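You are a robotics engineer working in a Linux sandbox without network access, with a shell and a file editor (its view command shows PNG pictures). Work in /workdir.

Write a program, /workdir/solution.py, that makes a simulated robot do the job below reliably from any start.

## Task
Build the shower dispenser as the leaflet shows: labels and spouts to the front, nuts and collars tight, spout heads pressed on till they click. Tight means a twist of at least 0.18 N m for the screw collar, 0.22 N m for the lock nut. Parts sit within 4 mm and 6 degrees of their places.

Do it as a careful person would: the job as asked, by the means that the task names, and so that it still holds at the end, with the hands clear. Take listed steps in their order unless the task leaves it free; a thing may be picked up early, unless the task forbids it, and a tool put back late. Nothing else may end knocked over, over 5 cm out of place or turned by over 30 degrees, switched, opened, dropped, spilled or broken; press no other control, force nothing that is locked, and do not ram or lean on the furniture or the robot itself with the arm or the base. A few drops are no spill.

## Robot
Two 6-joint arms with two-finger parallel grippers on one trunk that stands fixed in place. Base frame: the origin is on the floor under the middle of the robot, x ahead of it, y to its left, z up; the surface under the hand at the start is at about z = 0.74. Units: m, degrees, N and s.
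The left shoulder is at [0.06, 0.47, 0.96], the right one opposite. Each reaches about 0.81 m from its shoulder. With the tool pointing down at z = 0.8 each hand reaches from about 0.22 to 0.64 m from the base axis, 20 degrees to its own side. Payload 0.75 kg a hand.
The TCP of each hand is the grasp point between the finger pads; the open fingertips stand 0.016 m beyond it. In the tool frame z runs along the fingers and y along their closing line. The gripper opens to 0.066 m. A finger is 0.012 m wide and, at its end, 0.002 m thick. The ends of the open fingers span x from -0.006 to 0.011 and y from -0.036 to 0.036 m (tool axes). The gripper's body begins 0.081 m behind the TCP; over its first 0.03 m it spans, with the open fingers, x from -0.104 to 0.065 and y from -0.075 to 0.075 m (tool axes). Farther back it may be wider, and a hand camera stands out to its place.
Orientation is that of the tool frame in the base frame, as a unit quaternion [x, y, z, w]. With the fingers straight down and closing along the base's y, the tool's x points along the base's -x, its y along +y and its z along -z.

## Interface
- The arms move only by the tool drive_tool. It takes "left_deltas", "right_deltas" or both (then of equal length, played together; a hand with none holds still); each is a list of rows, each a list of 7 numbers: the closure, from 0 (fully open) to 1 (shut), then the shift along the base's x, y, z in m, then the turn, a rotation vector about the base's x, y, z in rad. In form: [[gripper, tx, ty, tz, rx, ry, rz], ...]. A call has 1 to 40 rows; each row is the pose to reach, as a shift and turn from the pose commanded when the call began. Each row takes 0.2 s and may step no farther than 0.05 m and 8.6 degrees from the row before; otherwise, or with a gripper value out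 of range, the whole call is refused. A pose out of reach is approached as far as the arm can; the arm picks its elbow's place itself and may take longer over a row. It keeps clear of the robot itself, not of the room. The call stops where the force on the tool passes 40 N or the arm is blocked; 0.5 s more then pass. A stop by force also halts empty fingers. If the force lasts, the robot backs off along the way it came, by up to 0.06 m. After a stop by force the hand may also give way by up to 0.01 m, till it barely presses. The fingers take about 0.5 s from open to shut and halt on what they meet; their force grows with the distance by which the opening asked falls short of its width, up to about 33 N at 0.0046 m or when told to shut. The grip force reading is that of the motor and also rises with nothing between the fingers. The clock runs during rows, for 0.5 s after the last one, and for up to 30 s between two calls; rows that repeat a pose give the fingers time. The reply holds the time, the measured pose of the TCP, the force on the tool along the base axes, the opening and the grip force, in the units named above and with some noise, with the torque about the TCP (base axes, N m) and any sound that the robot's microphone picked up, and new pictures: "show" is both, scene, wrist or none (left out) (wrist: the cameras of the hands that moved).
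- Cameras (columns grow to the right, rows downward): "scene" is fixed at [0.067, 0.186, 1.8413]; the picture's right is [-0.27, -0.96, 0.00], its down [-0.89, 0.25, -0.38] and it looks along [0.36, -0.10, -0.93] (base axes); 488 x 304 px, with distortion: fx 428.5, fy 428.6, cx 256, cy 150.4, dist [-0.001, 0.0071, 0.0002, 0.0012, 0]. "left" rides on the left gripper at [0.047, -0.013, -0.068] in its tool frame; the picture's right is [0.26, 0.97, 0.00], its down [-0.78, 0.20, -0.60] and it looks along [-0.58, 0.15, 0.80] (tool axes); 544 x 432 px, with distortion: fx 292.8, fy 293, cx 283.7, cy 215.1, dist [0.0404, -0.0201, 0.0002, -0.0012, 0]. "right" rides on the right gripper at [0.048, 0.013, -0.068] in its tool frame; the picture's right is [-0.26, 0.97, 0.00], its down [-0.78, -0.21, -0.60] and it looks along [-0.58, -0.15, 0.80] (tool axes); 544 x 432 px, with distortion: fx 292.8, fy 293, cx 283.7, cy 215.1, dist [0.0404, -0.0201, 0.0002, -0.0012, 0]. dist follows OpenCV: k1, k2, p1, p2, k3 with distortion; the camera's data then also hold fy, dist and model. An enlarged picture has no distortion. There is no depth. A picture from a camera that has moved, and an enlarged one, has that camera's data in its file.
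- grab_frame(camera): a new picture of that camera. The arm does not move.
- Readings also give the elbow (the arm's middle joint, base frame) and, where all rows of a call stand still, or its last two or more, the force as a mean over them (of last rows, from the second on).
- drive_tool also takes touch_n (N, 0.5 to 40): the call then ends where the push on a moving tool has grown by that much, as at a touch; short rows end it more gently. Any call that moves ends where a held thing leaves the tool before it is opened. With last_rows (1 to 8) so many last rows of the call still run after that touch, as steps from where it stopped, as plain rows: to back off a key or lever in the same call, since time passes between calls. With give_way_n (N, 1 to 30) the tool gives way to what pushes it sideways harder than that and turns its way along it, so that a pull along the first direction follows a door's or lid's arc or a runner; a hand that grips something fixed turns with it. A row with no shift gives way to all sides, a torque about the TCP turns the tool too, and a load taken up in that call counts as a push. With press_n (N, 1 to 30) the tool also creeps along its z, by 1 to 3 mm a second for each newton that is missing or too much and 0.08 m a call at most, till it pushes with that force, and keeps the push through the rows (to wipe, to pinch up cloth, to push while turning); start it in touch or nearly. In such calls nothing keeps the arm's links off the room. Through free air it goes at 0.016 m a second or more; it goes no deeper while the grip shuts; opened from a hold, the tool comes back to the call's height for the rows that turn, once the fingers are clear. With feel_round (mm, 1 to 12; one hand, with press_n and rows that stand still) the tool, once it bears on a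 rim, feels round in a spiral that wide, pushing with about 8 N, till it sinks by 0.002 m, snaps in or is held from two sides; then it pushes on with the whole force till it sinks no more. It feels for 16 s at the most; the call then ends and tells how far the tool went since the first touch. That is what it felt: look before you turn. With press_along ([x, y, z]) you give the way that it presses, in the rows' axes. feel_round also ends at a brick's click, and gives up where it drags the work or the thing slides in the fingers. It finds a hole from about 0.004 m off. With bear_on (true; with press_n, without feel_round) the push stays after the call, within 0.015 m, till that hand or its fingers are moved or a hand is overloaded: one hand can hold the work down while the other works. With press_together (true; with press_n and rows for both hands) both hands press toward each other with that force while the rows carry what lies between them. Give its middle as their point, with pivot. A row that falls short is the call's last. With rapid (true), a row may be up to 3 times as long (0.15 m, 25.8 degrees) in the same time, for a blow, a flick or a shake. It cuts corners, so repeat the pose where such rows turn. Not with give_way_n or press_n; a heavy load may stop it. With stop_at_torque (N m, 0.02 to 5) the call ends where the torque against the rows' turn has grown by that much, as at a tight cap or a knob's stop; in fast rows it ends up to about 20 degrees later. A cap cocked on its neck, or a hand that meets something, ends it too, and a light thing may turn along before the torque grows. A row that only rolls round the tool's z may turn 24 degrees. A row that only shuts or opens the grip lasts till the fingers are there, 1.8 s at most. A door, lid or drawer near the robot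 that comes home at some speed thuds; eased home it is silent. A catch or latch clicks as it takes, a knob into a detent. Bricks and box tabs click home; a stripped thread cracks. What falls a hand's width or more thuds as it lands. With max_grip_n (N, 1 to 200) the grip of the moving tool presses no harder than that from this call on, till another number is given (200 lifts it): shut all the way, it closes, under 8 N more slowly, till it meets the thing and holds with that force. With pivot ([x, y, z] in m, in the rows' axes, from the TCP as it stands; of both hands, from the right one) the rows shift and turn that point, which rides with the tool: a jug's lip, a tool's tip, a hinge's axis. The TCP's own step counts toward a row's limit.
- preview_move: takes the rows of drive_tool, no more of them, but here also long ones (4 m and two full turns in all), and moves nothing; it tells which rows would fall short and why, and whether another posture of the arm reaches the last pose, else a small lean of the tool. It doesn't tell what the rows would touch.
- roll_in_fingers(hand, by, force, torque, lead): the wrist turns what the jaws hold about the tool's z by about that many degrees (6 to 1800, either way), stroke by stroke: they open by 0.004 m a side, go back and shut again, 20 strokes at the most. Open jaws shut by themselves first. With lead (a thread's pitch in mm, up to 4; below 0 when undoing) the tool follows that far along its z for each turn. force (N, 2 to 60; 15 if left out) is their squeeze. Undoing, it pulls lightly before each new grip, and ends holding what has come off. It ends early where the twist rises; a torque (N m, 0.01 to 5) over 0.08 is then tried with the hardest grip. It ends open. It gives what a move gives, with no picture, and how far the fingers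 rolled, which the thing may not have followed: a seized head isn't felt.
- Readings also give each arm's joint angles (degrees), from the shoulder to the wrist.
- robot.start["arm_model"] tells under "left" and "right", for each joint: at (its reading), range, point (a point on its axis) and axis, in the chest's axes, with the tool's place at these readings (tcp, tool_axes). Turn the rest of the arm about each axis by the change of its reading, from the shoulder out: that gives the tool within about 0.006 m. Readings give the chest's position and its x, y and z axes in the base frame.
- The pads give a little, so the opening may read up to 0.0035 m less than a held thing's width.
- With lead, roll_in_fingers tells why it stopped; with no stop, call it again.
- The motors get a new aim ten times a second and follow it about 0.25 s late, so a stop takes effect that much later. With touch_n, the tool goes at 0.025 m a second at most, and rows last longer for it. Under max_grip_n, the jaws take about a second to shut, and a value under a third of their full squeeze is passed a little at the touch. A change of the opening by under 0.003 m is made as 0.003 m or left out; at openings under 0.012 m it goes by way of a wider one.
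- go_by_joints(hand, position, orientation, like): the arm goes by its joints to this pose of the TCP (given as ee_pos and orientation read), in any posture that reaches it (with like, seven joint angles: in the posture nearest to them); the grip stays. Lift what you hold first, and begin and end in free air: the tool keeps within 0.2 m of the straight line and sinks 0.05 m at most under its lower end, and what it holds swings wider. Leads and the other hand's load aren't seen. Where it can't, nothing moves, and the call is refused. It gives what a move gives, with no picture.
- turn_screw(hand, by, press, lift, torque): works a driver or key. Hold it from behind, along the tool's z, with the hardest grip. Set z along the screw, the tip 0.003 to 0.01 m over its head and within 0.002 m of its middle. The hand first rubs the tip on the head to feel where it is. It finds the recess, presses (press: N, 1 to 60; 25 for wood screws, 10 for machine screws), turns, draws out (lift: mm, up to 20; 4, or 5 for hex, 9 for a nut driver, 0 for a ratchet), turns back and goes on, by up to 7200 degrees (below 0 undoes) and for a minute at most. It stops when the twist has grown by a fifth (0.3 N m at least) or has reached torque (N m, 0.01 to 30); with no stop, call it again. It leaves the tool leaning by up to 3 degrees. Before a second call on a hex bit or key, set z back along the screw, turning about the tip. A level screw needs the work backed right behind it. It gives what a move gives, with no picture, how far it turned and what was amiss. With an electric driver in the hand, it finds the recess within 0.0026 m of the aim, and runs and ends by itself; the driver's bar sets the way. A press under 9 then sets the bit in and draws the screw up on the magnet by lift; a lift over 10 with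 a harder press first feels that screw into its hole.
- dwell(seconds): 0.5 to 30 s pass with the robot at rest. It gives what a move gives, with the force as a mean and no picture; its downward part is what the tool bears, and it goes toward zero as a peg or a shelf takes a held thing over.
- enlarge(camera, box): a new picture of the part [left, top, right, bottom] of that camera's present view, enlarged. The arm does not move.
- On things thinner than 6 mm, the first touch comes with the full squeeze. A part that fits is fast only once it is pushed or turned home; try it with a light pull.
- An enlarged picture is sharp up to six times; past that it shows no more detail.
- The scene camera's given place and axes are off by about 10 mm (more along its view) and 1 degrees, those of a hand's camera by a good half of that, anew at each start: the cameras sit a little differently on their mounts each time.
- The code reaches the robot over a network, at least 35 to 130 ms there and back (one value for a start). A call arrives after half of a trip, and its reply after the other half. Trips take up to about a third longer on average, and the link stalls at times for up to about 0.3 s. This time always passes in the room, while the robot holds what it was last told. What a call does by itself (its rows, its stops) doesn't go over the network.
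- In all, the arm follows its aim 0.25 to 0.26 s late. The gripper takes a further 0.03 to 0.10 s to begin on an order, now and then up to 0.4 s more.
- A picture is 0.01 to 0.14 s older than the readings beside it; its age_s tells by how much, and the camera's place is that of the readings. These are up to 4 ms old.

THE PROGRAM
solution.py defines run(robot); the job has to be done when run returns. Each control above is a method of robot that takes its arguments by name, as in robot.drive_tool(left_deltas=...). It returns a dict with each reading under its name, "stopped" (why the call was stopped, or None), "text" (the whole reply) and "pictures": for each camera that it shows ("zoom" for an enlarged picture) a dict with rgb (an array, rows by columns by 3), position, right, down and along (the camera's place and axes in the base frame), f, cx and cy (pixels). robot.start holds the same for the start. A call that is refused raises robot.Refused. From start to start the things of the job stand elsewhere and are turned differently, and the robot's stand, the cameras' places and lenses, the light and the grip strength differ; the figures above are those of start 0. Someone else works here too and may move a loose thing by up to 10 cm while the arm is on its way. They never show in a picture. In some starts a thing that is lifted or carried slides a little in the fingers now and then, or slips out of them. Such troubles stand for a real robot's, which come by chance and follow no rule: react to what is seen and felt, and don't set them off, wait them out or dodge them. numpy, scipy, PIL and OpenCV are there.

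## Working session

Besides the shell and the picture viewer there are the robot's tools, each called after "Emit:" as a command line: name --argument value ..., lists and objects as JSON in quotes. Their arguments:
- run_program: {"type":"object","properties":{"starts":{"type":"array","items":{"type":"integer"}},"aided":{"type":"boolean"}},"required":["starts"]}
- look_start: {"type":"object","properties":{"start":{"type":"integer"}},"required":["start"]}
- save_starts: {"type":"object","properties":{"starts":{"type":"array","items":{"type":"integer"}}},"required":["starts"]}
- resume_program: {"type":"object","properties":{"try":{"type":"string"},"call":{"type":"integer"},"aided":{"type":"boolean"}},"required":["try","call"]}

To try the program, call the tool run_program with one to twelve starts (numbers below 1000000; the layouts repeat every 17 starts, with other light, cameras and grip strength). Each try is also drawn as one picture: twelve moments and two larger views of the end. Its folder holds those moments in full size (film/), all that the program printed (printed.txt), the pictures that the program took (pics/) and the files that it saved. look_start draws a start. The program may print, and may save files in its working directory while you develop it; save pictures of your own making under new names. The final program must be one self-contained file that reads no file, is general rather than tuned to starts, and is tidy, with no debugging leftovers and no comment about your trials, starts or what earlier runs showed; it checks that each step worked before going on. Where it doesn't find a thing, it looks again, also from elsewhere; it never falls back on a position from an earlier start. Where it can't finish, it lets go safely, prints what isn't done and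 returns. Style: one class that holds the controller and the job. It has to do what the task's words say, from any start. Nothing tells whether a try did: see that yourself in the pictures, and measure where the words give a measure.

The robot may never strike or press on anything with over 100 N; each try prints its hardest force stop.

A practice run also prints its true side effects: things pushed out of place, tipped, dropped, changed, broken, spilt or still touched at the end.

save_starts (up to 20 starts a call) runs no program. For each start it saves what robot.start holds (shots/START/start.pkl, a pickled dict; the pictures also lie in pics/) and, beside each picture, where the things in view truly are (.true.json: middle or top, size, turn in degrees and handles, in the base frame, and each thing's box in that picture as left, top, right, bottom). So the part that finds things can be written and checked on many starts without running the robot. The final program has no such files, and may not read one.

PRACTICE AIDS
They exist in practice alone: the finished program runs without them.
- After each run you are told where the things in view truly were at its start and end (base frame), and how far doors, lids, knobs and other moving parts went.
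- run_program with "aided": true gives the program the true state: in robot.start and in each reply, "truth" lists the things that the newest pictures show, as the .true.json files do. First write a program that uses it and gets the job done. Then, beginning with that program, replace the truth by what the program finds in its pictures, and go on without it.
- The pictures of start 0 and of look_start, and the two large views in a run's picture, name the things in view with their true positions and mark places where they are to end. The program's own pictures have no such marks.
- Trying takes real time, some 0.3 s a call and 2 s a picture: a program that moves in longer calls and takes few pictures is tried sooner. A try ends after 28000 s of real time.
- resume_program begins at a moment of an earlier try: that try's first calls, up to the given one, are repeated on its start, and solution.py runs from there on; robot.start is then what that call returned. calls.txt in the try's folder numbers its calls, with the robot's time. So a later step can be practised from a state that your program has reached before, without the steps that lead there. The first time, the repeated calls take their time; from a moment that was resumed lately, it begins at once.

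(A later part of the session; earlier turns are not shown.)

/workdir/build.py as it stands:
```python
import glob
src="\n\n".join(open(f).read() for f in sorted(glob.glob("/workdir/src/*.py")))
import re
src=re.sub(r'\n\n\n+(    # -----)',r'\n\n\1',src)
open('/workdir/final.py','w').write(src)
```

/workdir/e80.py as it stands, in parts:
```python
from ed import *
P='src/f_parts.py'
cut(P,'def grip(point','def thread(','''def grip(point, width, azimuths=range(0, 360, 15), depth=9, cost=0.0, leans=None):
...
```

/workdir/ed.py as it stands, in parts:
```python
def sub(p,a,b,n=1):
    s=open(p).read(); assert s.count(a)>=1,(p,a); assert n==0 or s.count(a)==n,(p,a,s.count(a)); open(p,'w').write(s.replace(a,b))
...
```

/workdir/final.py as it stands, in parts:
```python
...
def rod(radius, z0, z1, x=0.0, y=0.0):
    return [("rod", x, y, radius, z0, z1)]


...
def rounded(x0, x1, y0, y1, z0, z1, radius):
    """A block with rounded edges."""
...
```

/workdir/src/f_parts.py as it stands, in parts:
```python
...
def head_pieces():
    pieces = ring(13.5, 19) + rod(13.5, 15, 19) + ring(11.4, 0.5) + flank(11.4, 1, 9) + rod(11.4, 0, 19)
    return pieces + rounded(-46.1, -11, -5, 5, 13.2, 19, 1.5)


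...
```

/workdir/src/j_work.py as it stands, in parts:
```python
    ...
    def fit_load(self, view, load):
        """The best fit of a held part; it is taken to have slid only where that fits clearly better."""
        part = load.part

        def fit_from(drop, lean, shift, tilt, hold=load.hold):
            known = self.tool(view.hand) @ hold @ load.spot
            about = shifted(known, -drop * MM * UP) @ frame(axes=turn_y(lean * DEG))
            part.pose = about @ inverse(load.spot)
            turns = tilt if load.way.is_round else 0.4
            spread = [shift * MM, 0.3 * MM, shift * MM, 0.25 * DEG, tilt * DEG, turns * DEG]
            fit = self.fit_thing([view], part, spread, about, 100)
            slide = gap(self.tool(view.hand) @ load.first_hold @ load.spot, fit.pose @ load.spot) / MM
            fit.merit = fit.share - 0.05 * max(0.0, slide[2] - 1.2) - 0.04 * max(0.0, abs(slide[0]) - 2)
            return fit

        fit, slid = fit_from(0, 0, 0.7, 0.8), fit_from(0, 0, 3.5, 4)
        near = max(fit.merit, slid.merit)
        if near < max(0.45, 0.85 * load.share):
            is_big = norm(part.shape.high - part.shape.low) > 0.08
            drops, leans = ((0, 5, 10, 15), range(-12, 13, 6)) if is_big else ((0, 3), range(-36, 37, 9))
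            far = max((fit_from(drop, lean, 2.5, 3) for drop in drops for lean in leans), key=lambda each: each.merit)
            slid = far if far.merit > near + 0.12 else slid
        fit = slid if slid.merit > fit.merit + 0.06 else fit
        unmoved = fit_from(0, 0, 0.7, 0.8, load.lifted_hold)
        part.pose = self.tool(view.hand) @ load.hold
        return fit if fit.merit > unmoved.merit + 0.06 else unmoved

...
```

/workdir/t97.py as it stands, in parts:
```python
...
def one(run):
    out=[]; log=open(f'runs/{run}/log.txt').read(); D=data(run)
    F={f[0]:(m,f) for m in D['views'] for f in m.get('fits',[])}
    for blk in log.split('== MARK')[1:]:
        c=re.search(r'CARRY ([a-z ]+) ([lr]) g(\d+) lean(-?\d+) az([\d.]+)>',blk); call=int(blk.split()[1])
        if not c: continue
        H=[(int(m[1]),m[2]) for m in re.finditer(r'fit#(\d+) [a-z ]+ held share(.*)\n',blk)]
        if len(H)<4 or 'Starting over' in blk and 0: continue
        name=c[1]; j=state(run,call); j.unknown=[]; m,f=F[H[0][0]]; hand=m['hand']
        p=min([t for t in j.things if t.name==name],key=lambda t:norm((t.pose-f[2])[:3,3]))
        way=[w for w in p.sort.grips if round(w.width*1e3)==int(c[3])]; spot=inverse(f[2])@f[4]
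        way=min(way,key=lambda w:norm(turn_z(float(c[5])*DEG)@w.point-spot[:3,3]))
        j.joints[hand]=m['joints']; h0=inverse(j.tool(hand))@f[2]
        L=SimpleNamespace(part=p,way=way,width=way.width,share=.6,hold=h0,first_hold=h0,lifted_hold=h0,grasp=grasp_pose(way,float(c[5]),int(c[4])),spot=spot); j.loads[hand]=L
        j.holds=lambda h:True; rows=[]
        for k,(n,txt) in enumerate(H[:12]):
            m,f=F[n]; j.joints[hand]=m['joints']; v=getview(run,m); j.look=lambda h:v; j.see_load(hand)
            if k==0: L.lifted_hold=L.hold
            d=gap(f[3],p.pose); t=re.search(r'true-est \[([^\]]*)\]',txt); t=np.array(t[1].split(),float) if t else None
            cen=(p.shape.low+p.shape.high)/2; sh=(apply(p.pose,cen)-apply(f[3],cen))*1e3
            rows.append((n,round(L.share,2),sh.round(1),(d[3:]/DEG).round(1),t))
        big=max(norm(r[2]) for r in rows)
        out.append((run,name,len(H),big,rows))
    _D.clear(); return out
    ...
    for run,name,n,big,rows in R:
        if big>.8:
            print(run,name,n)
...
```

View /workdir/v/a.png

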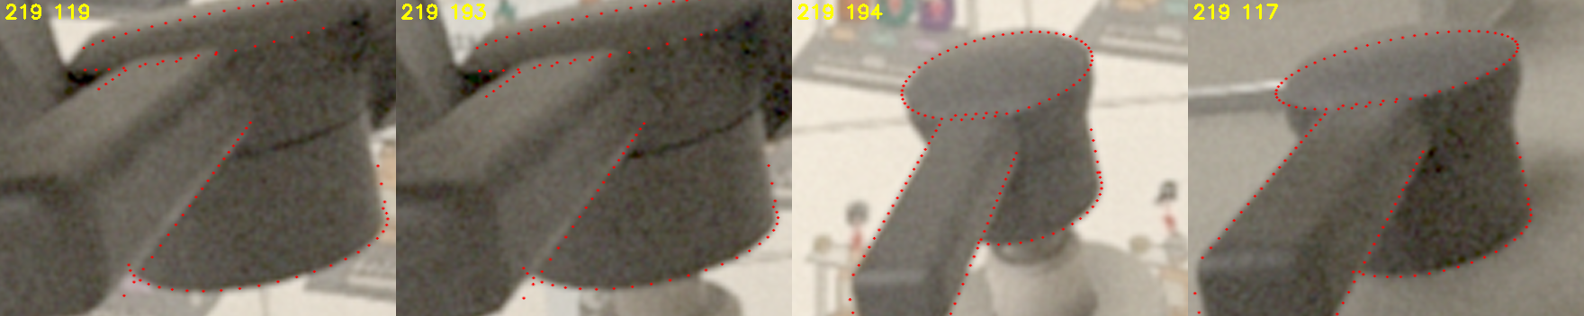

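```bash
cd /workdir; python - <<'E'
from ed import *
sub('src/f_parts.py','return pieces + rounded(-46.1, -11, -5, 5, 13.2, 19, 1.5)','return pieces + rod(8, 19, 20.4) + rounded(-46.1, -11, -5, 5, 13.2, 19, 1.5)')
E
python build.py; sed -i 's/if len(H)<4 or/if (len(H)<4 and "head" not in c[1]) or not H or/; s/if big>.8:/if big>.6:/' t97.py; time python t97.py '048*' '044*' '043*' | cut -c1-130
```

```text
176 sequences
048_start217 spout head 7
    116 0.53 new-old [0.  0.1 0.1] [0.1 0.1 0.2] true-old [ 1.6 -0.9  1.6]
    117 0.61 new-old [-0.1  0.   0.1] [0.1 0.1 0.1] true-old [ 3.8 -1.9  0.4]
    118 0.63 new-old [0.1 0.  0. ] [0.  0.3 0.1] true-old [ 4.1 -2.1  0.3]
    119 0.62 new-old [ 0.4  0.1 -0. ] [-0.1  0.6  0.2] true-old [ 3.5 -1.5  0. ]
    120 0.61 new-old [ 0.6  0.1 -0.3] [-0.   0.3  0.2] true-old [ 3.5 -2.4  0.6]
    121 0.57 new-old [ 0.3  0.1 -0.2] [ 0.1 -0.2  0.1] true-old [ 3.3 -1.7 -0.2]
    122 0.61 new-old [ 0.4  0.1 -0.3] [ 0.1 -0.2  0.1] true-old [ 3.5 -1.9  0.6]
048_start218 body wash sign 4
    20 0.55 new-old [ 0.1 -0.1 -0.2] [ 0.  -0.1  0.1] true-old [ 4.5 -3.4  0.6]
    21 0.58 new-old [ 0.   0.  -0.2] [-0.  -0.2  0.2] true-old [ 4.9 -2.8  0.4]
    22 0.6 new-old [-0.  -0.6 -0.2] [ 1.  -0.1  0.2] true-old [ 4.8 -2.8 -0.2]
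    23 0.64 new-old [ 0.   0.  -0.1] [ 0.1 -0.1  0.2] true-old [ 4.  -2.9  0.6]
048_start219 spout head 34
    118 0.58 new-old [ 0.3  0.2 -0.2] [-0.1  0.1 -0.1] true-old [-115.6  102.8  -13.8]
    119 0.56 new-old [ 0.3  0.2 -0.1] [-0.  0.  0.] true-old [-175.  -267.  -181.3]
    120 0.57 new-old [ 2.7  0.8 -0.8] [-0.7  1.8  2. ] true-old [-172.1 -266.  -175.8]
    121 0.55 new-old [ 2.6  0.9 -0.9] [-0.7  1.7  1.9] true-old [-174.5 -266.2 -176.7]
    122 0.58 new-old [ 2.7  0.9 -0.9] [-0.7  1.7  1.9] true-old [-175.  -266.2 -178.6]
    123 0.52 new-old [ 2.6  0.9 -0.8] [-0.6  1.5  2. ] true-old [-176.  -268.1 -178.2]
    124 0.51 new-old [ 2.9  1.  -0.9] [-0.7  1.8  2. ] true-old [-173.  -267.5 -174.2]
    125 0.54 new-old [ 2.7  0.8 -0.8] [-0.7  1.8  2.1] true-old [-176.5 -266.4 -176.3]
    126 0.54 new-old [ 2.7  0.9 -0.9] [-0.7  1.7  2. ] true-old [-174.3 -268.2 -175.9]
    127 0.55 new-old [ 2.7  0.9 -0.8] [-0.7  1.8  2. ] true-old [-173.  -265.4 -178.7]
    128 0.55 new-old [ 2.8  0.9 -0.8] [-0.7  1.8  2.2] true-old [-176.9 -266.1 -176.5]
    129 0.57 new-old [ 3.   1.  -0.9] [-0.7  1.8  2.1] true-old [-174.  -267.7 -177.4]
048_start219 spout head 34
    154 0.57 new-old [ 1.7  1.  -0.8] [-0.2  0.2 -1.1] true-old [-118.8   98.3  -13.3]
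    155 0.55 new-old [ 1.8  0.6 -0.8] [-0.2  0.  -0.9] true-old [-173.8 -265.7 -181.6]
    156 0.54 new-old [ 2.2  0.8 -1. ] [-0.2  0.1 -1.1] true-old [-175.4 -267.6 -175.9]
    157 0.58 new-old [ 2.3  0.8 -1. ] [-0.1  0.  -1.1] true-old [-175.5 -267.3 -175.7]
    158 0.56 new-old [ 2.5  1.  -1.2] [-0.2  0.1 -1.2] true-old [-175.6 -265.8 -175.9]
    159 0.57 new-old [ 2.5  0.9 -1.1] [-0.1 -0.2 -1.2] true-old [-176.3 -268.1 -184.3]
    160 0.56 new-old [ 2.6  1.  -1.2] [-0.1 -0.1 -1.2] true-old [-174.8 -266.7 -175.8]
    161 0.54 new-old [ 3.7  0.8 -1.2] [-1.   2.1  1. ] true-old [-175.  -266.6 -176.2]
    162 0.57 new-old [ 3.8  1.1 -1.5] [-0.9  1.8  0.9] true-old [-175.4 -268.2 -176.1]
    163 0.58 new-old [ 3.9  1.2 -1.6] [-0.9  1.8  0.8] true-old [-175.2 -265.7 -177.8]
    164 0.59 new-old [ 4.2  1.4 -1.6] [-0.8  1.8  0.8] true-old [-176.4 -267.6 -176.5]
    165 0.55 new-old [ 4.1  1.4 -1.7] [-0.8  1.5  0.7] true-old [-171.9 -267.2 -175.4]
044_start143 spout head 8
    114 0.72 new-old [ 0.1  0.  -0.1] [-0.1 -0.1  0.1] true-old [-4.3 -2.2  1.7]
    115 0.83 new-old [-0.  0. -0.] [-0.1 -0.1  0.1] true-old [-0.6 -3.8 -0.5]
    116 0.82 new-old [-0.  0. -0.] [-0.1 -0.2 -0. ] true-old [-1.3 -3.1  0.5]
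    117 0.68 new-old [0. 0. 0.] [ 0. -0. -0.] true-old [-1.  -2.7  0.2]
    118 0.63 new-old [ 0.4  0.5 -1.3] [ 1.1 -2.9 -1. ] true-old [-0.8 -2.9  0.2]
    119 0.82 new-old [ 0. -0.  0.] [-0.   0.1 -0.1] true-old [-1.4 -4.   0.3]
    120 0.69 new-old [ 0.3  0.3 -0.9] [ 1.  -2.6 -0.3] true-old [-1.2 -3.8  0.6]
    121 0.59 new-old [ 0.2  0.2 -0.7] [ 0.4 -0.7 -0.1] true-old [-1.6 -3.3  1. ]
044_start145 body wash sign 13
    22 0.36 new-old [-0. -0. -0.] [-0.  0. -0.] true-old [-6.   5.9  3. ]
    23 0.31 new-old [ 0. -0.  0.] [-0.   0.   0.1] true-old [-5.3  7.   2.8]
    24 0.4 new-old [ 0.  -0.2 -0.1] [0.1 0.  0.1] true-old [-6.1  7.4  4.5]
    25 0.4 new-old [-0.1 -2.  -0.2] [-6.4 -0.   0.2] true-old [-5.6  5.7  4.1]
    26 0.32 new-old [-0.  -3.3 -2.3] [-3.2 -0.1  0.3] true-old [-5.5  4.3  2.1]
    27 0.32 new-old [-0.3 -2.5 -4.3] [-1.3 -0.1 -0. ] true-old [-6.2  5.   0.7]
    28 0.33 new-old [-0.1 -2.4 -4.2] [-1.3 -0.   0.3] true-old [-6.1  5.6  0.1]
    29 0.32 new-old [-0.1 -2.6 -4.2] [-1.2 -0.1  0.3] true-old [-6.3  4.8  0.6]
    30 0.39 new-old [-0.1 -2.7 -4.2] [-1.  -0.1  0.4] true-old [-6.   4.9  0.2]
    31 0.48 new-old [-0.  -0.7 -5.7] [-0.7 -0.1  0.1] true-old [-5.6  4.4  1. ]
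    32 0.38 new-old [-0.1 -2.8 -3.5] [-0.3 -0.1  0.4] true-old [-5.9  4.5  1. ]
    33 0.38 new-old [-0.  -2.9 -4.2] [-0.4 -0.1  0.3] true-old [-6.9  4.7  1.4]
044_start145 body wash sign 7
    87 0.8 new-old [ 0.2  0.6 -0.1] [-0.1  0.1 -0. ] true-old [-5.5  5.   1.6]
    88 0.82 new-old [ 0.2  0.4 -0.3] [-0.1  0.1 -0. ] true-old [-5.8  5.6  1.2]
    89 0.78 new-old [ 0.2  0.4 -0.3] [-0.2  0.1 -0. ] true-old [-5.1  5.2  1. ]
    90 0.83 new-old [ 0.2  0.4 -0.3] [-0.1  0.1 -0. ] true-old [-5.4  5.3  1. ]
    91 0.84 new-old [ 0.2  0.4 -0.3] [-0.2  0.1 -0. ] true-old [-5.2  4.8  0.7]
    92 0.84 new-old [ 0.2  0.3 -0.3] [-0.2  0.1 -0. ] true-old [-5.7  5.6  0.5]
    93 0.78 new-old [ 0.3  0.3 -0.4] [-0.2  0.1  0. ] true-old [-5.6  5.2  1. ]
044_start145 body wash sign 6
    97 0.79 new-old [ 0.2  0.7 -0.1] [0.1 0.  0.1] true-old [-5.5  5.2  0.7]
    98 0.81 new-old [ 0.2  0.7 -0.2] [0.1 0.1 0. ] true-old [-5.6  5.   0.3]
    99 0.88 new-old [ 0.1  0.  -0.1] [0.  0.1 0. ] true-old [-5.9  5.8  1.2]
    100 0.81 new-old [ 0.2  0.4 -0.2] [0. 0. 0.] true-old [-5.4  5.3  0.8]
    101 0.8 new-old [ 0.2  0.5 -0.2] [0. 0. 0.] true-old [-6.6  5.8  0.6]
    102 0.8 new-old [ 0.2  0.5 -0.2] [0. 0. 0.] true-old [-6.1  5.5  0.8]
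044_start147 body wash sign 4
    27 0.54 new-old [ 0. -0.  0.] [-0.  0. -0.] true-old [-7.7 -1.3  4. ]
    28 0.52 new-old [-0.   0.  -0.1] [-0. -0. -0.] true-old [-7.2 -3.   2.4]
    29 0.54 new-old [-0.1  0.1 -0.5] [-0.1 -0.  -0.1] true-old [-6.5 -3.3  1.4]
    30 0.54 new-old [-0.1  0.1 -0.8] [-0.2  0.  -0.1] true-old [-6.4 -3.2  0.8]
044_start147 spout head 8
    130 0.49 new-old [0.  0.1 0. ] [ 0.1 -0.  -0.2] true-old [-10.2  -1.5   2.9]
    131 0.54 new-old [-0.1  0.   0. ] [ 0.1 -0.   0. ] true-old [-5.8 -1.  -1. ]
    132 0.59 new-old [-0.1 -0.   0.1] [0.  0.1 0.1] true-old [-5.9 -1.2 -0.8]
    133 0.55 new-old [0.1 0.  0. ] [0.  0.2 0.3] true-old [-5.  -1.3 -0.3]
    134 0.49 new-old [-0.1  0.1  0. ] [ 0.  -0.  -0.4] true-old [-4.5 -1.1 -1.1]
    135 0.56 new-old [ 0.4 -0.2  0.1] [-1.   2.3  1.9] true-old [-4.5 -1.3 -0.8]
    136 0.59 new-old [ 0.4 -0.3  0.2] [-1.1  2.3  1.9] true-old [-4.5 -1.6 -0.5]
    137 0.57 new-old [ 0.4 -0.5  0.3] [-1.3  2.6  2. ] true-old [-4.7 -1.5 -0.1]
044_start151 body wash sign 4
    18 0.57 new-old [-0. -0. -0.] [0. 0. 0.] true-old [-2.1  2.8  0.1]
    19 0.62 new-old [ 0. -0. -0.] [-0.  0.  0.] true-old [-1.8  1.6  0.2]
    20 0.54 new-old [ 0.  -0.1 -0.1] [-0.1  0.  -0. ] true-old [-1.8  1.6  1.1]
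    21 0.48 new-old [ 0.1 -0.4  0.7] [-0.6  0.  -0.1] true-old [-1.5  2.   1.4]
044_start151 spout head 32
    140 0.57 new-old [ 0.2  1.3 -0.3] [ 0.4  0.  -0.4] true-old [-156.8  228.2  -13.4]
    141 0.62 new-old [ 0.5  1.1 -0.2] [ 0.5 -0.2 -0.5] true-old [-175.2 -265.9 -180.8]
    142 0.61 new-old [ 0.4  1.  -0.2] [ 0.5 -0.2 -0.4] true-old [-175.8 -265.9 -174.5]
    143 0.61 new-old [ 0.4  1.  -0.2] [ 0.5 -0.2 -0.4] true-old [-175.3 -266.1 -170.1]
    144 0.56 new-old [ 0.5  1.1 -0.2] [ 0.5 -0.2 -0.4] true-old [-175.7 -265.4 -171.3]
    145 0.56 new-old [ 0.5  1.1 -0.2] [ 0.5 -0.2 -0.3] true-old [-176.2 -267.8 -172.2]
    146 0.58 new-old [ 0.5  1.1 -0.2] [ 0.5 -0.1 -0.3] true-old [-173.7 -265.6 -171.1]
    147 0.56 new-old [ 0.7  1.  -0.2] [ 0.5 -0.2 -0.2] true-old [-175.6 -265.4 -173.1]
    148 0.57 new-old [ 0.6  1.  -0.3] [ 0.5 -0.2 -0.1] true-old [-174.1 -269.  -176.8]
    149 0.59 new-old [ 0.6  1.  -0.2] [ 0.5 -0.2 -0.3] true-old [-174.4 -265.1 -175.5]
    150 0.58 new-old [ 0.4  1.2 -0.3] [ 0.4 -0.  -0.6] true-old [-176.  -266.4 -171. ]
    151 0.58 new-old [ 0.6  1.2 -0.3] [ 0.4 -0.  -0.8] true-old [-172.7 -267.6 -171.8]
043_start117 spout head 14
    123 0.59 new-old [-1.  -0.8  0.4] [ 0.2 -0.2  0.5] true-old [-117.5  105.   -12.8]
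    124 0.57 new-old [-1.2 -0.5  0.5] [ 0.3 -0.3  0.6] true-old [-176.2 -265.4 -181.4]
    125 0.56 new-old [0.7 0.4 0. ] [-0.7  1.9 -0.3] true-old [-173.4 -265.2 -176. ]
    126 0.57 new-old [ 1.   0.  -0.3] [-0.6  1.5  0.7] true-old [-175.9 -267.  -176.8]
    127 0.52 new-old [ 1.3 -0.  -0.3] [-0.7  1.7  1. ] true-old [-176.1 -266.7 -180.5]
    128 0.53 new-old [ 1.6  0.  -0.4] [-0.7  1.6  1. ] true-old [-176.5 -268.3 -171.8]
    129 0.58 new-old [ 1.6 -0.  -0.3] [-0.7  1.6  1. ] true-old [-172.7 -266.3 -171. ]
    130 0.58 new-old [ 1.6 -0.  -0.4] [-0.7  1.7  1.1] true-old [-177.2 -265.  -177.1]
    131 0.56 new-old [ 1.5 -0.1 -0.3] [-0.7  1.5  1.1] true-old [-175.  -265.8 -174.7]
    132 0.58 new-old [ 1.4 -0.  -0.3] [-0.7  1.5  1.1] true-old [-175.2 -263.5 -175.6]
    133 0.56 new-old [ 1.5 -0.  -0.3] [-0.8  1.7  1.2] true-old [-176.8 -267.7 -180.4]
    134 0.53 new-old [ 1.6  0.  -0.4] [-0.8  1.7  1.1] true-old [-174.  -266.5 -183.7]
043_start117 spout head 27
    143 0.6 new-old [-0.4 -0.1  0.2] [-0.4 -0.2  0.7] true-old [-129.3  100.8  -13.8]
    144 0.54 new-old [ 1.2  0.8 -0.1] [-1.1  1.4  0.2] true-old [-175.4 -265.2 -180.6]
    145 0.55 new-old [ 1.2  0.6 -0.2] [-1.2  1.6  0.3] true-old [-176.1 -265.3 -177.2]
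    146 0.58 new-old [ 1.1  0.7 -0.2] [-1.2  1.5  0.1] true-old [-174.9 -266.2 -178.9]
    147 0.54 new-old [ 1.1  0.6 -0.2] [-1.2  1.5  0.2] true-old [-174.5 -265.9 -177.7]
    148 0.55 new-old [ 1.1  0.6 -0.1] [-1.2  1.6  0.2] true-old [-175.5 -267.6 -177.2]
    149 0.5 new-old [ 1.   0.5 -0.1] [-1.2  1.5  0.2] true-old [-175.2 -267.4 -178.8]
    150 0.5 new-old [ 0.9  0.1 -0.2] [-1.  1.  1.] true-old [-176.5 -266.4 -177.9]
    151 0.53 new-old [ 1.   0.  -0.2] [-1.   1.1  1.3] true-old [-175.5 -270.  -171.8]
    152 0.53 new-old [ 0.9 -0.1 -0.1] [-1.1  1.2  1.5] true-old [-173.3 -264.8 -175.9]
    153 0.56 new-old [ 0.8 -0.3 -0. ] [-1.2  1.3  1.6] true-old [-176.6 -267.  -175. ]
    154 0.52 new-old [ 0.6 -0.7 -0.1] [-0.8  0.4  2.1] true-old [-173.2 -268.  -175.6]
043_start118 spout head 3
    123 0.87 new-old [-0. -0.  0.] [-0.  0. -0.] true-old [-1.1 -2.3  0.3]
    124 0.85 new-old [0. 0. 0.] [ 0. -0. -0.] true-old [ 1.5 -3.2  1.1]
    125 0.78 new-old [-0.2 -0.1  0.7] [-0.2  1.   0.1] true-old [ 1.1 -3.4  1.1]
043_start119 spout head 3
    128 0.55 new-old [-0.  0.  0.] [0. 0. 0.] true-old [119.5 427.6 148.5]
    129 0.6 new-old [-0.   0.1  0.1] [ 0. -0.  0.] true-old [  4.9  71.6 -22.6]
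    130 0.58 new-old [ 0.7 -0.2 -0.4] [ 0.4  0.8 -0.2] true-old [ 8.2 72.8 -0.5]
043_start120 drip pan 5
    4 0.76 new-old [-0.5 -0.  -0.3] [0.1 0.2 0.3] true-old [5.1 1.8 0.7]
    5 0.74 new-old [ 0.5 -0.  -1.8] [ 0. -0. -0.] true-old [ 6.3  0.3 -2.1]
    6 0.72 new-old [ 0.5  0.1 -0.4] [-0.1  0.2  0.3] true-old [ 5.9  0.8 -0.6]
    7 0.79 new-old [ 0.3  0.2 -0.3] [-0.3  0.2  0.3] true-old [ 5.6  0.4 -0.4]
    8 0.71 new-old [ 0.2  0.2 -0.2] [-0.4  0.2  0.3] true-old [ 5.7  0.2 -0.2]
043_start120 screw collar 4
    106 0.82 new-old [-1.2 -2.4  1.8] [-2.3  0.  -0.2] true-old [ 6.2 -0.4  1. ]
    107 0.89 new-old [ 0.1 -2.9  1.9] [-2.   0.2 -0.2] true-old [ 4.3 -2.9 -1.7]
    108 0.89 new-old [-0.2 -0.1 -0. ] [-0.4  0.5 -0.1] true-old [ 4.4  1.1 -1. ]
    109 0.89 new-old [-0.1 -0.  -0. ] [-0.3  0.5 -0.1] true-old [5.2 2.3 0.8]
043_start120 screw collar 5
    113 0.51 new-old [-2.9 -0.1 -2.8] [-1.3  1.8  0. ] true-old [ 4.3  0.4 -3.5]
    114 0.6 new-old [ 2.6  0.2 -2.4] [-1.5  1.9  0. ] true-old [  5.4  72.6 -57.9]
    115 0.73 new-old [ 2.7  0.7 -2.7] [-0.7  1.4 -0. ] true-old [  4.6  74.2 -25.4]
    116 0.75 new-old [ 1.7  0.4 -3.3] [ 3.  -2.4 -0.9] true-old [  6.4  74.4 -23.4]
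    117 0.82 new-old [ 0.2 -0.  -0.2] [ 0.2  0.2 -1.7] true-old [  6.3  73.4 -17.7]
043_start121 conditioner sign 7
    20 0.56 new-old [-0.   0.1  0. ] [-0.1  0.   0. ] true-old [ 8.8 -4.   0. ]
    21 0.66 new-old [-0.  -0.1  0.1] [ 0.1  0.  -0. ] true-old [ 1.7 -4.7 -0.5]
    22 0.57 new-old [-0.1 -1.1 -1.3] [-0.1  0.   0. ] true-old [ 2.  -5.7 -1.8]
    23 0.46 new-old [-0.3 -1.4 -1.3] [ 0.5 -0.1 -0.1] true-old [ 1.8 -6.  -1.8]
    24 0.59 new-old [-0.1 -1.2 -1.4] [ 0.1 -0.   0.1] true-old [ 1.8 -6.2 -1.6]
    25 0.59 new-old [-0.1 -1.  -1.3] [ 0.1 -0.1  0.1] true-old [ 1.4 -6.6 -1.4]
    26 0.6 new-old [-0.1 -1.2 -1.3] [ 0.1 -0.1  0.2] true-old [ 1.4 -6.4 -1.6]
043_start121 spout head 3
    123 0.57 new-old [-1.5 -0.6  0.8] [ 1.3 -2.  -0.7] true-old [-134.9  232.5  -13. ]
    124 0.63 new-old [-1.3 -0.2  0.6] [ 1.1 -1.8 -0.8] true-old [ -54.7 -266.2 -180.5]
    125 0.58 new-old [-1.1 -0.1  0.4] [ 0.8 -1.3 -0.7] true-old [ -54.1 -266.8 -158.9]
043_start122 body wash sign 6
    15 0.47 new-old [-1.   2.1 -0.9] [ 0.9  0.  -0.3] true-old [ 0.1 -1.4 -0.2]
    16 0.53 new-old [-0.3  1.4 -1.1] [-0.1 -0.1 -0. ] true-old [-1.5 -1.7 -0.1]
    17 0.57 new-old [-0.2  3.  -1.1] [ 0.9 -0.1 -0.3] true-old [-0.3  0.4 -0.6]
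    18 0.66 new-old [-0.1  5.8 -0.9] [ 1.7 -0.1 -0.2] true-old [-0.8  2.5 -0.4]
    19 0.63 new-old [-0.2  0.1 -0.8] [-0.9 -0.  -0.1] true-old [-0.1 -3.2  0.2]
    20 0.7 new-old [-0.1 -0.1 -0.4] [-0.7 -0.1  0. ] true-old [-0.1 -3.5  0.5]
043_start122 body wash sign 33
    24 0.64 new-old [-0.2 -0.1 -3.7] [-0.   2.6 -0.2] true-old [-2.1 -3.9 -4. ]
    25 0.85 new-old [ 0.1 -0.6 -1.2] [-0.4  0.1  0.1] true-old [-3.  -3.8 -4.3]
    26 0.66 new-old [-1.2 -0.1 -4.6] [-0.   4.9 -0.2] true-old [-3.2 -3.9 -4. ]
    27 0.75 new-old [ -1.7  -0.1 -10.2] [-0.   5.1 -0.2] true-old [-1.9 -3.7 -9.5]
    28 0.69 new-old [ -0.9  -0.  -11.4] [-0.   5.3 -0.1] true-old [ -1.8  -3.6 -11.1]
    29 0.71 new-old [ -0.9  -0.1 -11.5] [-0.   5.3 -0.1] true-old [ -1.8  -4.  -10.4]
    30 0.77 new-old [ -0.9  -0.1 -11.5] [-0.   5.3 -0.1] true-old [ -1.6  -3.6 -10.7]
    31 0.71 new-old [ -0.9  -0.  -11.5] [-0.   5.3 -0.1] true-old [ -1.9  -3.7 -11.1]
    32 0.74 new-old [ -0.9  -0.  -11.5] [-0.   5.3 -0. ] true-old [ -1.7  -3.8 -10.6]
    33 0.81 new-old [ -0.9  -0.  -11.5] [-0.   5.3 -0.1] true-old [ -1.4  -3.5 -10.7]
    34 0.77 new-old [ -0.9  -0.1 -11.5] [-0.   5.3 -0.1] true-old [ -2.   -3.7 -11.2]
    35 0.79 new-old [ -0.9  -0.  -11.4] [-0.   5.3 -0. ] true-old [ -1.3  -3.5 -10.6]
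043_start123 screw collar 27
    104 0.76 new-old [-5.5  3.9  1.8] [0.4 1.2 0.1] true-old [-4.1  5.   2.9]
    105 0.7 new-old [ 0.2 -6.9  2. ] [0.5 1.2 0.1] true-old [ 0.9 -4.2  1.6]
    106 0.72 new-old [ 0.1 -7.1  1.9] [0.6 1.2 0.1] true-old [ 0.7 -4.9  1.4]
    107 0.77 new-old [ 0.4 -7.3  2. ] [0.6 1.4 0.1] true-old [ 1.5 -5.2  1.2]
    108 0.7 new-old [ 0.4 -7.3  2.1] [0.6 1.4 0.1] true-old [ 1.6 -4.9  2. ]
    109 0.75 new-old [ 0.5 -7.7  2.2] [0.7 1.6 0.1] true-old [ 1.5 -4.7  2. ]
    110 0.73 new-old [ 0.2 -7.4  2.1] [0.7 1.3 0.1] true-old [ 1.  -5.2  1.5]
    111 0.75 new-old [ 0.2 -7.6  2.2] [0.8 1.6 0.1] true-old [ 1.4 -5.7  1.9]
    112 0.77 new-old [ 0.3 -7.8  2.3] [0.8 1.7 0.1] true-old [ 1.2 -5.2  1.8]
    113 0.78 new-old [ 0.4 -7.9  2.3] [0.8 1.6 0.1] true-old [ 1.3 -5.5  2. ]
    114 0.75 new-old [ 0.3 -7.8  2.2] [0.8 1.7 0.1] true-old [ 1.1 -5.   1.6]
    115 0.77 new-old [ 0.4 -8.   2.4] [0.9 1.8 0.1] true-old [ 1.1 -5.9  1.7]
043_start123 spout head 3
    140 0.68 new-old [-0.3 -1.2  5. ] [ 1.  -1.9 -3.7] true-old [ 2.8 -1.6  5.8]
    141 0.82 new-old [-0.2 -0.7  2.6] [ 3.2 -4.7 -2.7] true-old [ 0.8 -0.1  3.1]
    142 0.77 new-old [-0.1 -0.5  1.6] [ 3.7 -5.5 -2.7] true-old [ 0.4 -0.1  3. ]
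043_start124 body wash sign 12
    17 0.38 new-old [0.3 2.2 3.7] [ 0.7  0.  -0.1] true-old [0.6 1.  4.4]
    18 0.59 new-old [0.6 1.8 3.7] [ 0.8  0.  -0.1] true-old [-0.1  1.3  3. ]
    19 0.61 new-old [0.6 1.9 3.8] [ 0.8  0.1 -0.2] true-old [0.5 1.6 3.8]
    20 0.64 new-old [0.6 1.8 3.7] [ 0.9  0.1 -0.2] true-old [-0.4  1.6  3.2]
    21 0.61 new-old [0.6 2.  3.9] [ 0.9  0.2 -0.2] true-old [0.2 2.1 4. ]
    22 0.59 new-old [0.6 1.9 3.8] [ 0.9  0.1 -0.2] true-old [-0.4  1.5  4.2]
    23 0.59 new-old [0.5 2.  3.9] [ 0.9  0.2 -0.1] true-old [-0.2  1.7  3.7]
    24 0.57 new-old [0.6 1.8 3.9] [ 0.9  0.2 -0.1] true-old [0.3 1.9 4. ]
    25 0.61 new-old [0.6 1.8 3.9] [ 1.   0.2 -0.1] true-old [-0.1  1.2  3.2]
    26 0.59 new-old [0.6 1.9 3.9] [ 1.   0.2 -0.1] true-old [-0.1  1.3  3.4]
    27 0.57 new-old [0.6 1.9 3.9] [ 1.   0.2 -0.1] true-old [-0.3  1.2  4.2]
    28 0.48 new-old [0.6 1.9 4. ] [ 1.   0.2 -0. ] true-old [0.  1.4 4.1]
043_start124 shampoo flask 34
    63 0.55 new-old [-2.2 -0.5  3. ] [ 2.7 -0.5 -0.6] true-old [-2.6 -2.8  4. ]
    64 0.56 new-old [2.  1.2 2.9] [ 2.5 -0.3 -0. ] true-old [0.6 1.  3.3]
    65 0.64 new-old [1.9 2.5 4.5] [ 4.8 -0.3  0.2] true-old [0.9 2.  6. ]
    66 0.67 new-old [2.  2.7 8. ] [ 5.6 -0.3  0.1] true-old [1.  2.2 9. ]
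    67 0.64 new-old [2.  3.1 8.6] [ 6.3 -0.3  0.1] true-old [ 1.6  3.  10.1]
    68 0.7 new-old [2.2 4.7 8.4] [ 9.5 -0.4  0.2] true-old [ 2.   4.2 10.3]
    69 0.69 new-old [2.3 4.7 8. ] [ 9.6 -0.4 -0. ] true-old [2.  3.6 9.2]
    70 0.63 new-old [2.4 5.4 7.7] [11.2 -0.4 -0. ] true-old [1.4 4.7 9.1]
    71 0.67 new-old [ 2.3  6.8 14.3] [14.4 -0.4 -0.2] true-old [ 1.4  6.3 15.5]
    72 0.67 new-old [ 2.2  7.1 14. ] [15.2 -0.5 -0.1] true-old [ 1.3  5.8 14.6]
    73 0.67 new-old [ 2.2  7.3 13.5] [15.4 -0.5 -0.1] true-old [ 1.6  6.  15. ]
    74 0.67 new-old [ 2.1  7.4 14.2] [16.  -0.5 -0.2] true-old [ 1.1  6.6 15.4]
043_start124 shampoo flask 34
    99 0.57 new-old [-1.9 -0.5 -0.9] [ 3.   0.1 -0.4] true-old [-2.5 -2.9  0.2]
    100 0.73 new-old [ 1.5  1.3 -0.5] [2.7 0.1 0.1] true-old [1.  1.3 0.1]
    101 0.73 new-old [ 1.6  2.5 -0.5] [5.2 0.  0.2] true-old [ 0.7  1.4 -0.5]
    102 0.68 new-old [1.1 2.2 2.6] [ 4.4 -0.2  0.1] true-old [0.7 2.  3.9]
    103 0.68 new-old [0.9 2.3 2.6] [ 4.5 -0.3  0.1] true-old [0.7 1.5 5.2]
    104 0.68 new-old [0.9 1.6 2.3] [ 3.1 -0.3  0.1] true-old [-0.1  1.2  3.4]
    105 0.7 new-old [0.8 1.7 2.2] [ 3.  -0.4  0.1] true-old [0.5 1.2 3.8]
    106 0.7 new-old [0.8 3.  3.3] [ 5.8 -0.4  0.1] true-old [0.3 2.3 3.8]
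    107 0.66 new-old [0.6 6.9 2.5] [13.8 -0.5 -0.1] true-old [-0.6  7.   3.5]
    108 0.62 new-old [0.5 7.2 3.7] [15.7 -0.5 -0. ] true-old [-0.2  6.7  5.2]
    109 0.67 new-old [ 0.6  7.4 10.3] [16.2 -0.5 -0.2] true-old [-0.1  6.6 11.8]
    110 0.69 new-old [ 0.6  7.5 10.2] [16.3 -0.5 -0.1] true-old [-0.2  6.8 11.5]
043_start130 body wash sign 35
    28 0.61 new-old [-2.9 -0.2 -0.3] [-0.2  0.2  0.6] true-old [-9.9 -3.8  1. ]
    29 0.52 new-old [ 3.2 -0.1 -7. ] [-1.3  0.3  0.7] true-old [-4.1 -1.8 -6.9]
    30 0.58 new-old [ 3.4  0.  -7.2] [-1.4  0.2  0.7] true-old [-3.3 -2.1 -7. ]
    31 0.62 new-old [ 3.4  0.2 -7.4] [-0.8  0.1  0.7] true-old [-3.5 -2.1 -7. ]
    32 0.59 new-old [ 3.4  0.1 -7.6] [-0.5  0.   0.6] true-old [-3.3 -1.6 -7.9]
    33 0.55 new-old [ 3.4  0.1 -7.7] [-0.7  0.   0.4] true-old [-4.1 -2.1 -7.3]
    34 0.59 new-old [ 3.2  3.9 -9.6] [-2.7 -0.1  0.5] true-old [-3.6  2.  -9.4]
    35 0.58 new-old [  3.1   0.6 -10.9] [-0.3 -0.1  0.5] true-old [ -3.6  -1.5 -10.1]
    36 0.48 new-old [  3.1  -0.3 -11. ] [ 0.  -0.1  0.3] true-old [ -4.2  -3.  -10.5]
    37 0.59 new-old [  3.   0. -11.] [-0.2 -0.1  0.3] true-old [ -4.2  -1.7 -10.6]
    38 0.53 new-old [  3.1  -0.1 -10.8] [ 0.  -0.1  0.3] true-old [ -4.   -3.2 -10.8]
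    39 0.53 new-old [  2.9  -0.3 -10.9] [ 0.2 -0.1  0.2] true-old [ -3.9  -2.4 -10.3]
043_start130 body wash sign 5
    65 0.51 new-old [0. 0. 0.] [-0.1 -0.  -0. ] true-old [-7.2 -3.2  0.5]
    66 0.7 new-old [0. 0. 0.] [-0.1  0.  -0. ] true-old [-6.4 -3.9 -0.8]
    67 0.75 new-old [ 0.2 -0.5 -1.5] [-0.6 -0.   0.1] true-old [-6.8 -3.5 -0.3]
    68 0.69 new-old [ 0.2 -0.4 -1.3] [-0.7 -0.   0.1] true-old [-7.  -3.6 -1.2]
    69 0.75 new-old [ 0.2 -0.4 -1.3] [-0.6 -0.   0.1] true-old [-6.9 -3.8 -0.4]
043_start130 spout head 2
    166 0.57 new-old [-0.7  0.1 -0.3] [ 0.  -0.8 -2.3] true-old [-11.1  -1.6   1.2]
    167 0.54 new-old [-0.9  0.2 -0.6] [ 0.1 -0.9 -2.2] true-old [-10.7  -1.5   0.8]
043_start130 spout head 2
    174 0.61 new-old [-0.8  0.6 -0.1] [-0.3  0.9  0.2] true-old [-9.7 -1.5  2.1]
    175 0.62 new-old [-0.7  0.6 -0.3] [-0.3  1.   0.3] true-old [-10.3  -1.3   1.7]
043_start130 spout head 2
    178 0.68 new-old [-3.7  3.   1.7] [ 0.3 -1.5  0. ] true-old [-11.7   0.3   4.9]
    179 0.79 new-old [ 6.6 -2.9  7.3] [ 1.2 -3.6 -0.1] true-old [-1.4 -5.3  8.8]
043_start132 body wash sign 7
    15 0.6 new-old [-0.1 -1.8  2.5] [-1.8 -0.1  0. ] true-old [ 2.9 -2.   3.1]
    16 0.59 new-old [ 0.4 -0.3  7.7] [ 1.   0.3 -0.2] true-old [ 2.  -0.4  8. ]
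    17 0.5 new-old [0.2 0.4 6.5] [0.4 0.1 0. ] true-old [ 2.7 -0.8  8.8]
    18 0.55 new-old [0.1 0.3 6.9] [ 0.3  0.5 -0.2] true-old [ 2.1 -1.3  8.9]
    19 0.57 new-old [0.2 0.  7.3] [ 0.3  0.4 -0.3] true-old [ 2.3 -0.6  7.9]
    20 0.56 new-old [0.1 0.2 7.4] [ 0.1  0.5 -0.2] true-old [ 1.8 -0.7  8.1]
    21 0.57 new-old [-0.1 -0.   7.7] [ 0.7  0.4 -0.6] true-old [ 2.4 -1.2  8.6]
real	0m46.919s
user	1m24.551s
sys	0m2.116s
```

```bash
cd /workdir; sed -i 's/unmoved.merit + 0.06/unmoved.merit + 0.03/' src/j_work.py; python build.py; sed -i 's/for r in rows: print.*/print("   ",[(r[1],r[2].tolist()) for r in rows[1::2]])/' t97.py; python t97.py '048*219' '044*14[357]' '043*117' | cut -c1-260 | sed 's/np.float64//g'
```

```text
39 sequences
048_start219 spout head 34
    [(0.56, [0.3, 0.2, -0.1]), (0.62, [0.7, -0.2, -0.0]), (0.52, [2.6, 0.9, -0.8]), (0.6, [1.0, -0.2, -0.0]), (0.55, [2.7, 0.9, -0.8]), (0.57, [3.0, 1.0, -0.9])]
048_start219 spout head 34
    [(0.55, [1.8, 0.6, -0.8]), (0.58, [2.3, 0.8, -1.0]), (0.57, [2.5, 0.9, -1.1]), (0.54, [3.7, 0.8, -1.2]), (0.58, [3.9, 1.2, -1.6]), (0.55, [4.1, 1.4, -1.7])]
044_start143 spout head 8
    [(0.84, [-0.0, 0.0, -0.0]), (0.68, [0.0, 0.0, -0.0]), (0.79, [0.0, 0.0, -0.1]), (0.6, [0.0, 0.0, -0.0])]
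044_start145 body wash sign 13
    [(0.31, [0.0, -0.0, 0.0]), (0.4, [-0.1, -2.0, -0.2]), (0.32, [-0.3, -2.5, -4.3]), (0.32, [-0.1, -2.6, -4.2]), (0.48, [-0.0, -0.7, -5.7]), (0.51, [-0.0, -0.8, -6.3])]
044_start147 body wash sign 4
    [(0.52, [-0.0, 0.0, -0.1]), (0.54, [-0.1, 0.1, -0.8])]
044_start147 spout head 8
    [(0.54, [-0.1, 0.0, 0.0]), (0.59, [-0.1, -0.0, 0.0]), (0.57, [0.3, -0.3, 0.1]), (0.57, [0.3, -0.5, 0.3])]
043_start117 spout head 14
    [(0.57, [-1.2, -0.5, 0.5]), (0.57, [1.0, 0.0, -0.3]), (0.53, [1.6, 0.0, -0.4]), (0.58, [1.6, -0.0, -0.4]), (0.58, [1.4, -0.0, -0.3]), (0.53, [1.6, 0.0, -0.4])]
043_start117 spout head 27
    [(0.54, [1.2, 0.8, -0.1]), (0.58, [1.1, 0.7, -0.2]), (0.55, [1.1, 0.6, -0.1]), (0.5, [0.9, 0.1, -0.2]), (0.53, [0.9, -0.1, -0.1]), (0.54, [0.6, -0.6, 0.1])]
```

```bash
cd /workdir; sed -i 's/unmoved.merit + 0.03/unmoved.merit + 0.05/' src/j_work.py; python build.py; cp dev_solution.py solution.py; rm -rf src_050; cp -r src src_050
```

```text
(no output)
```

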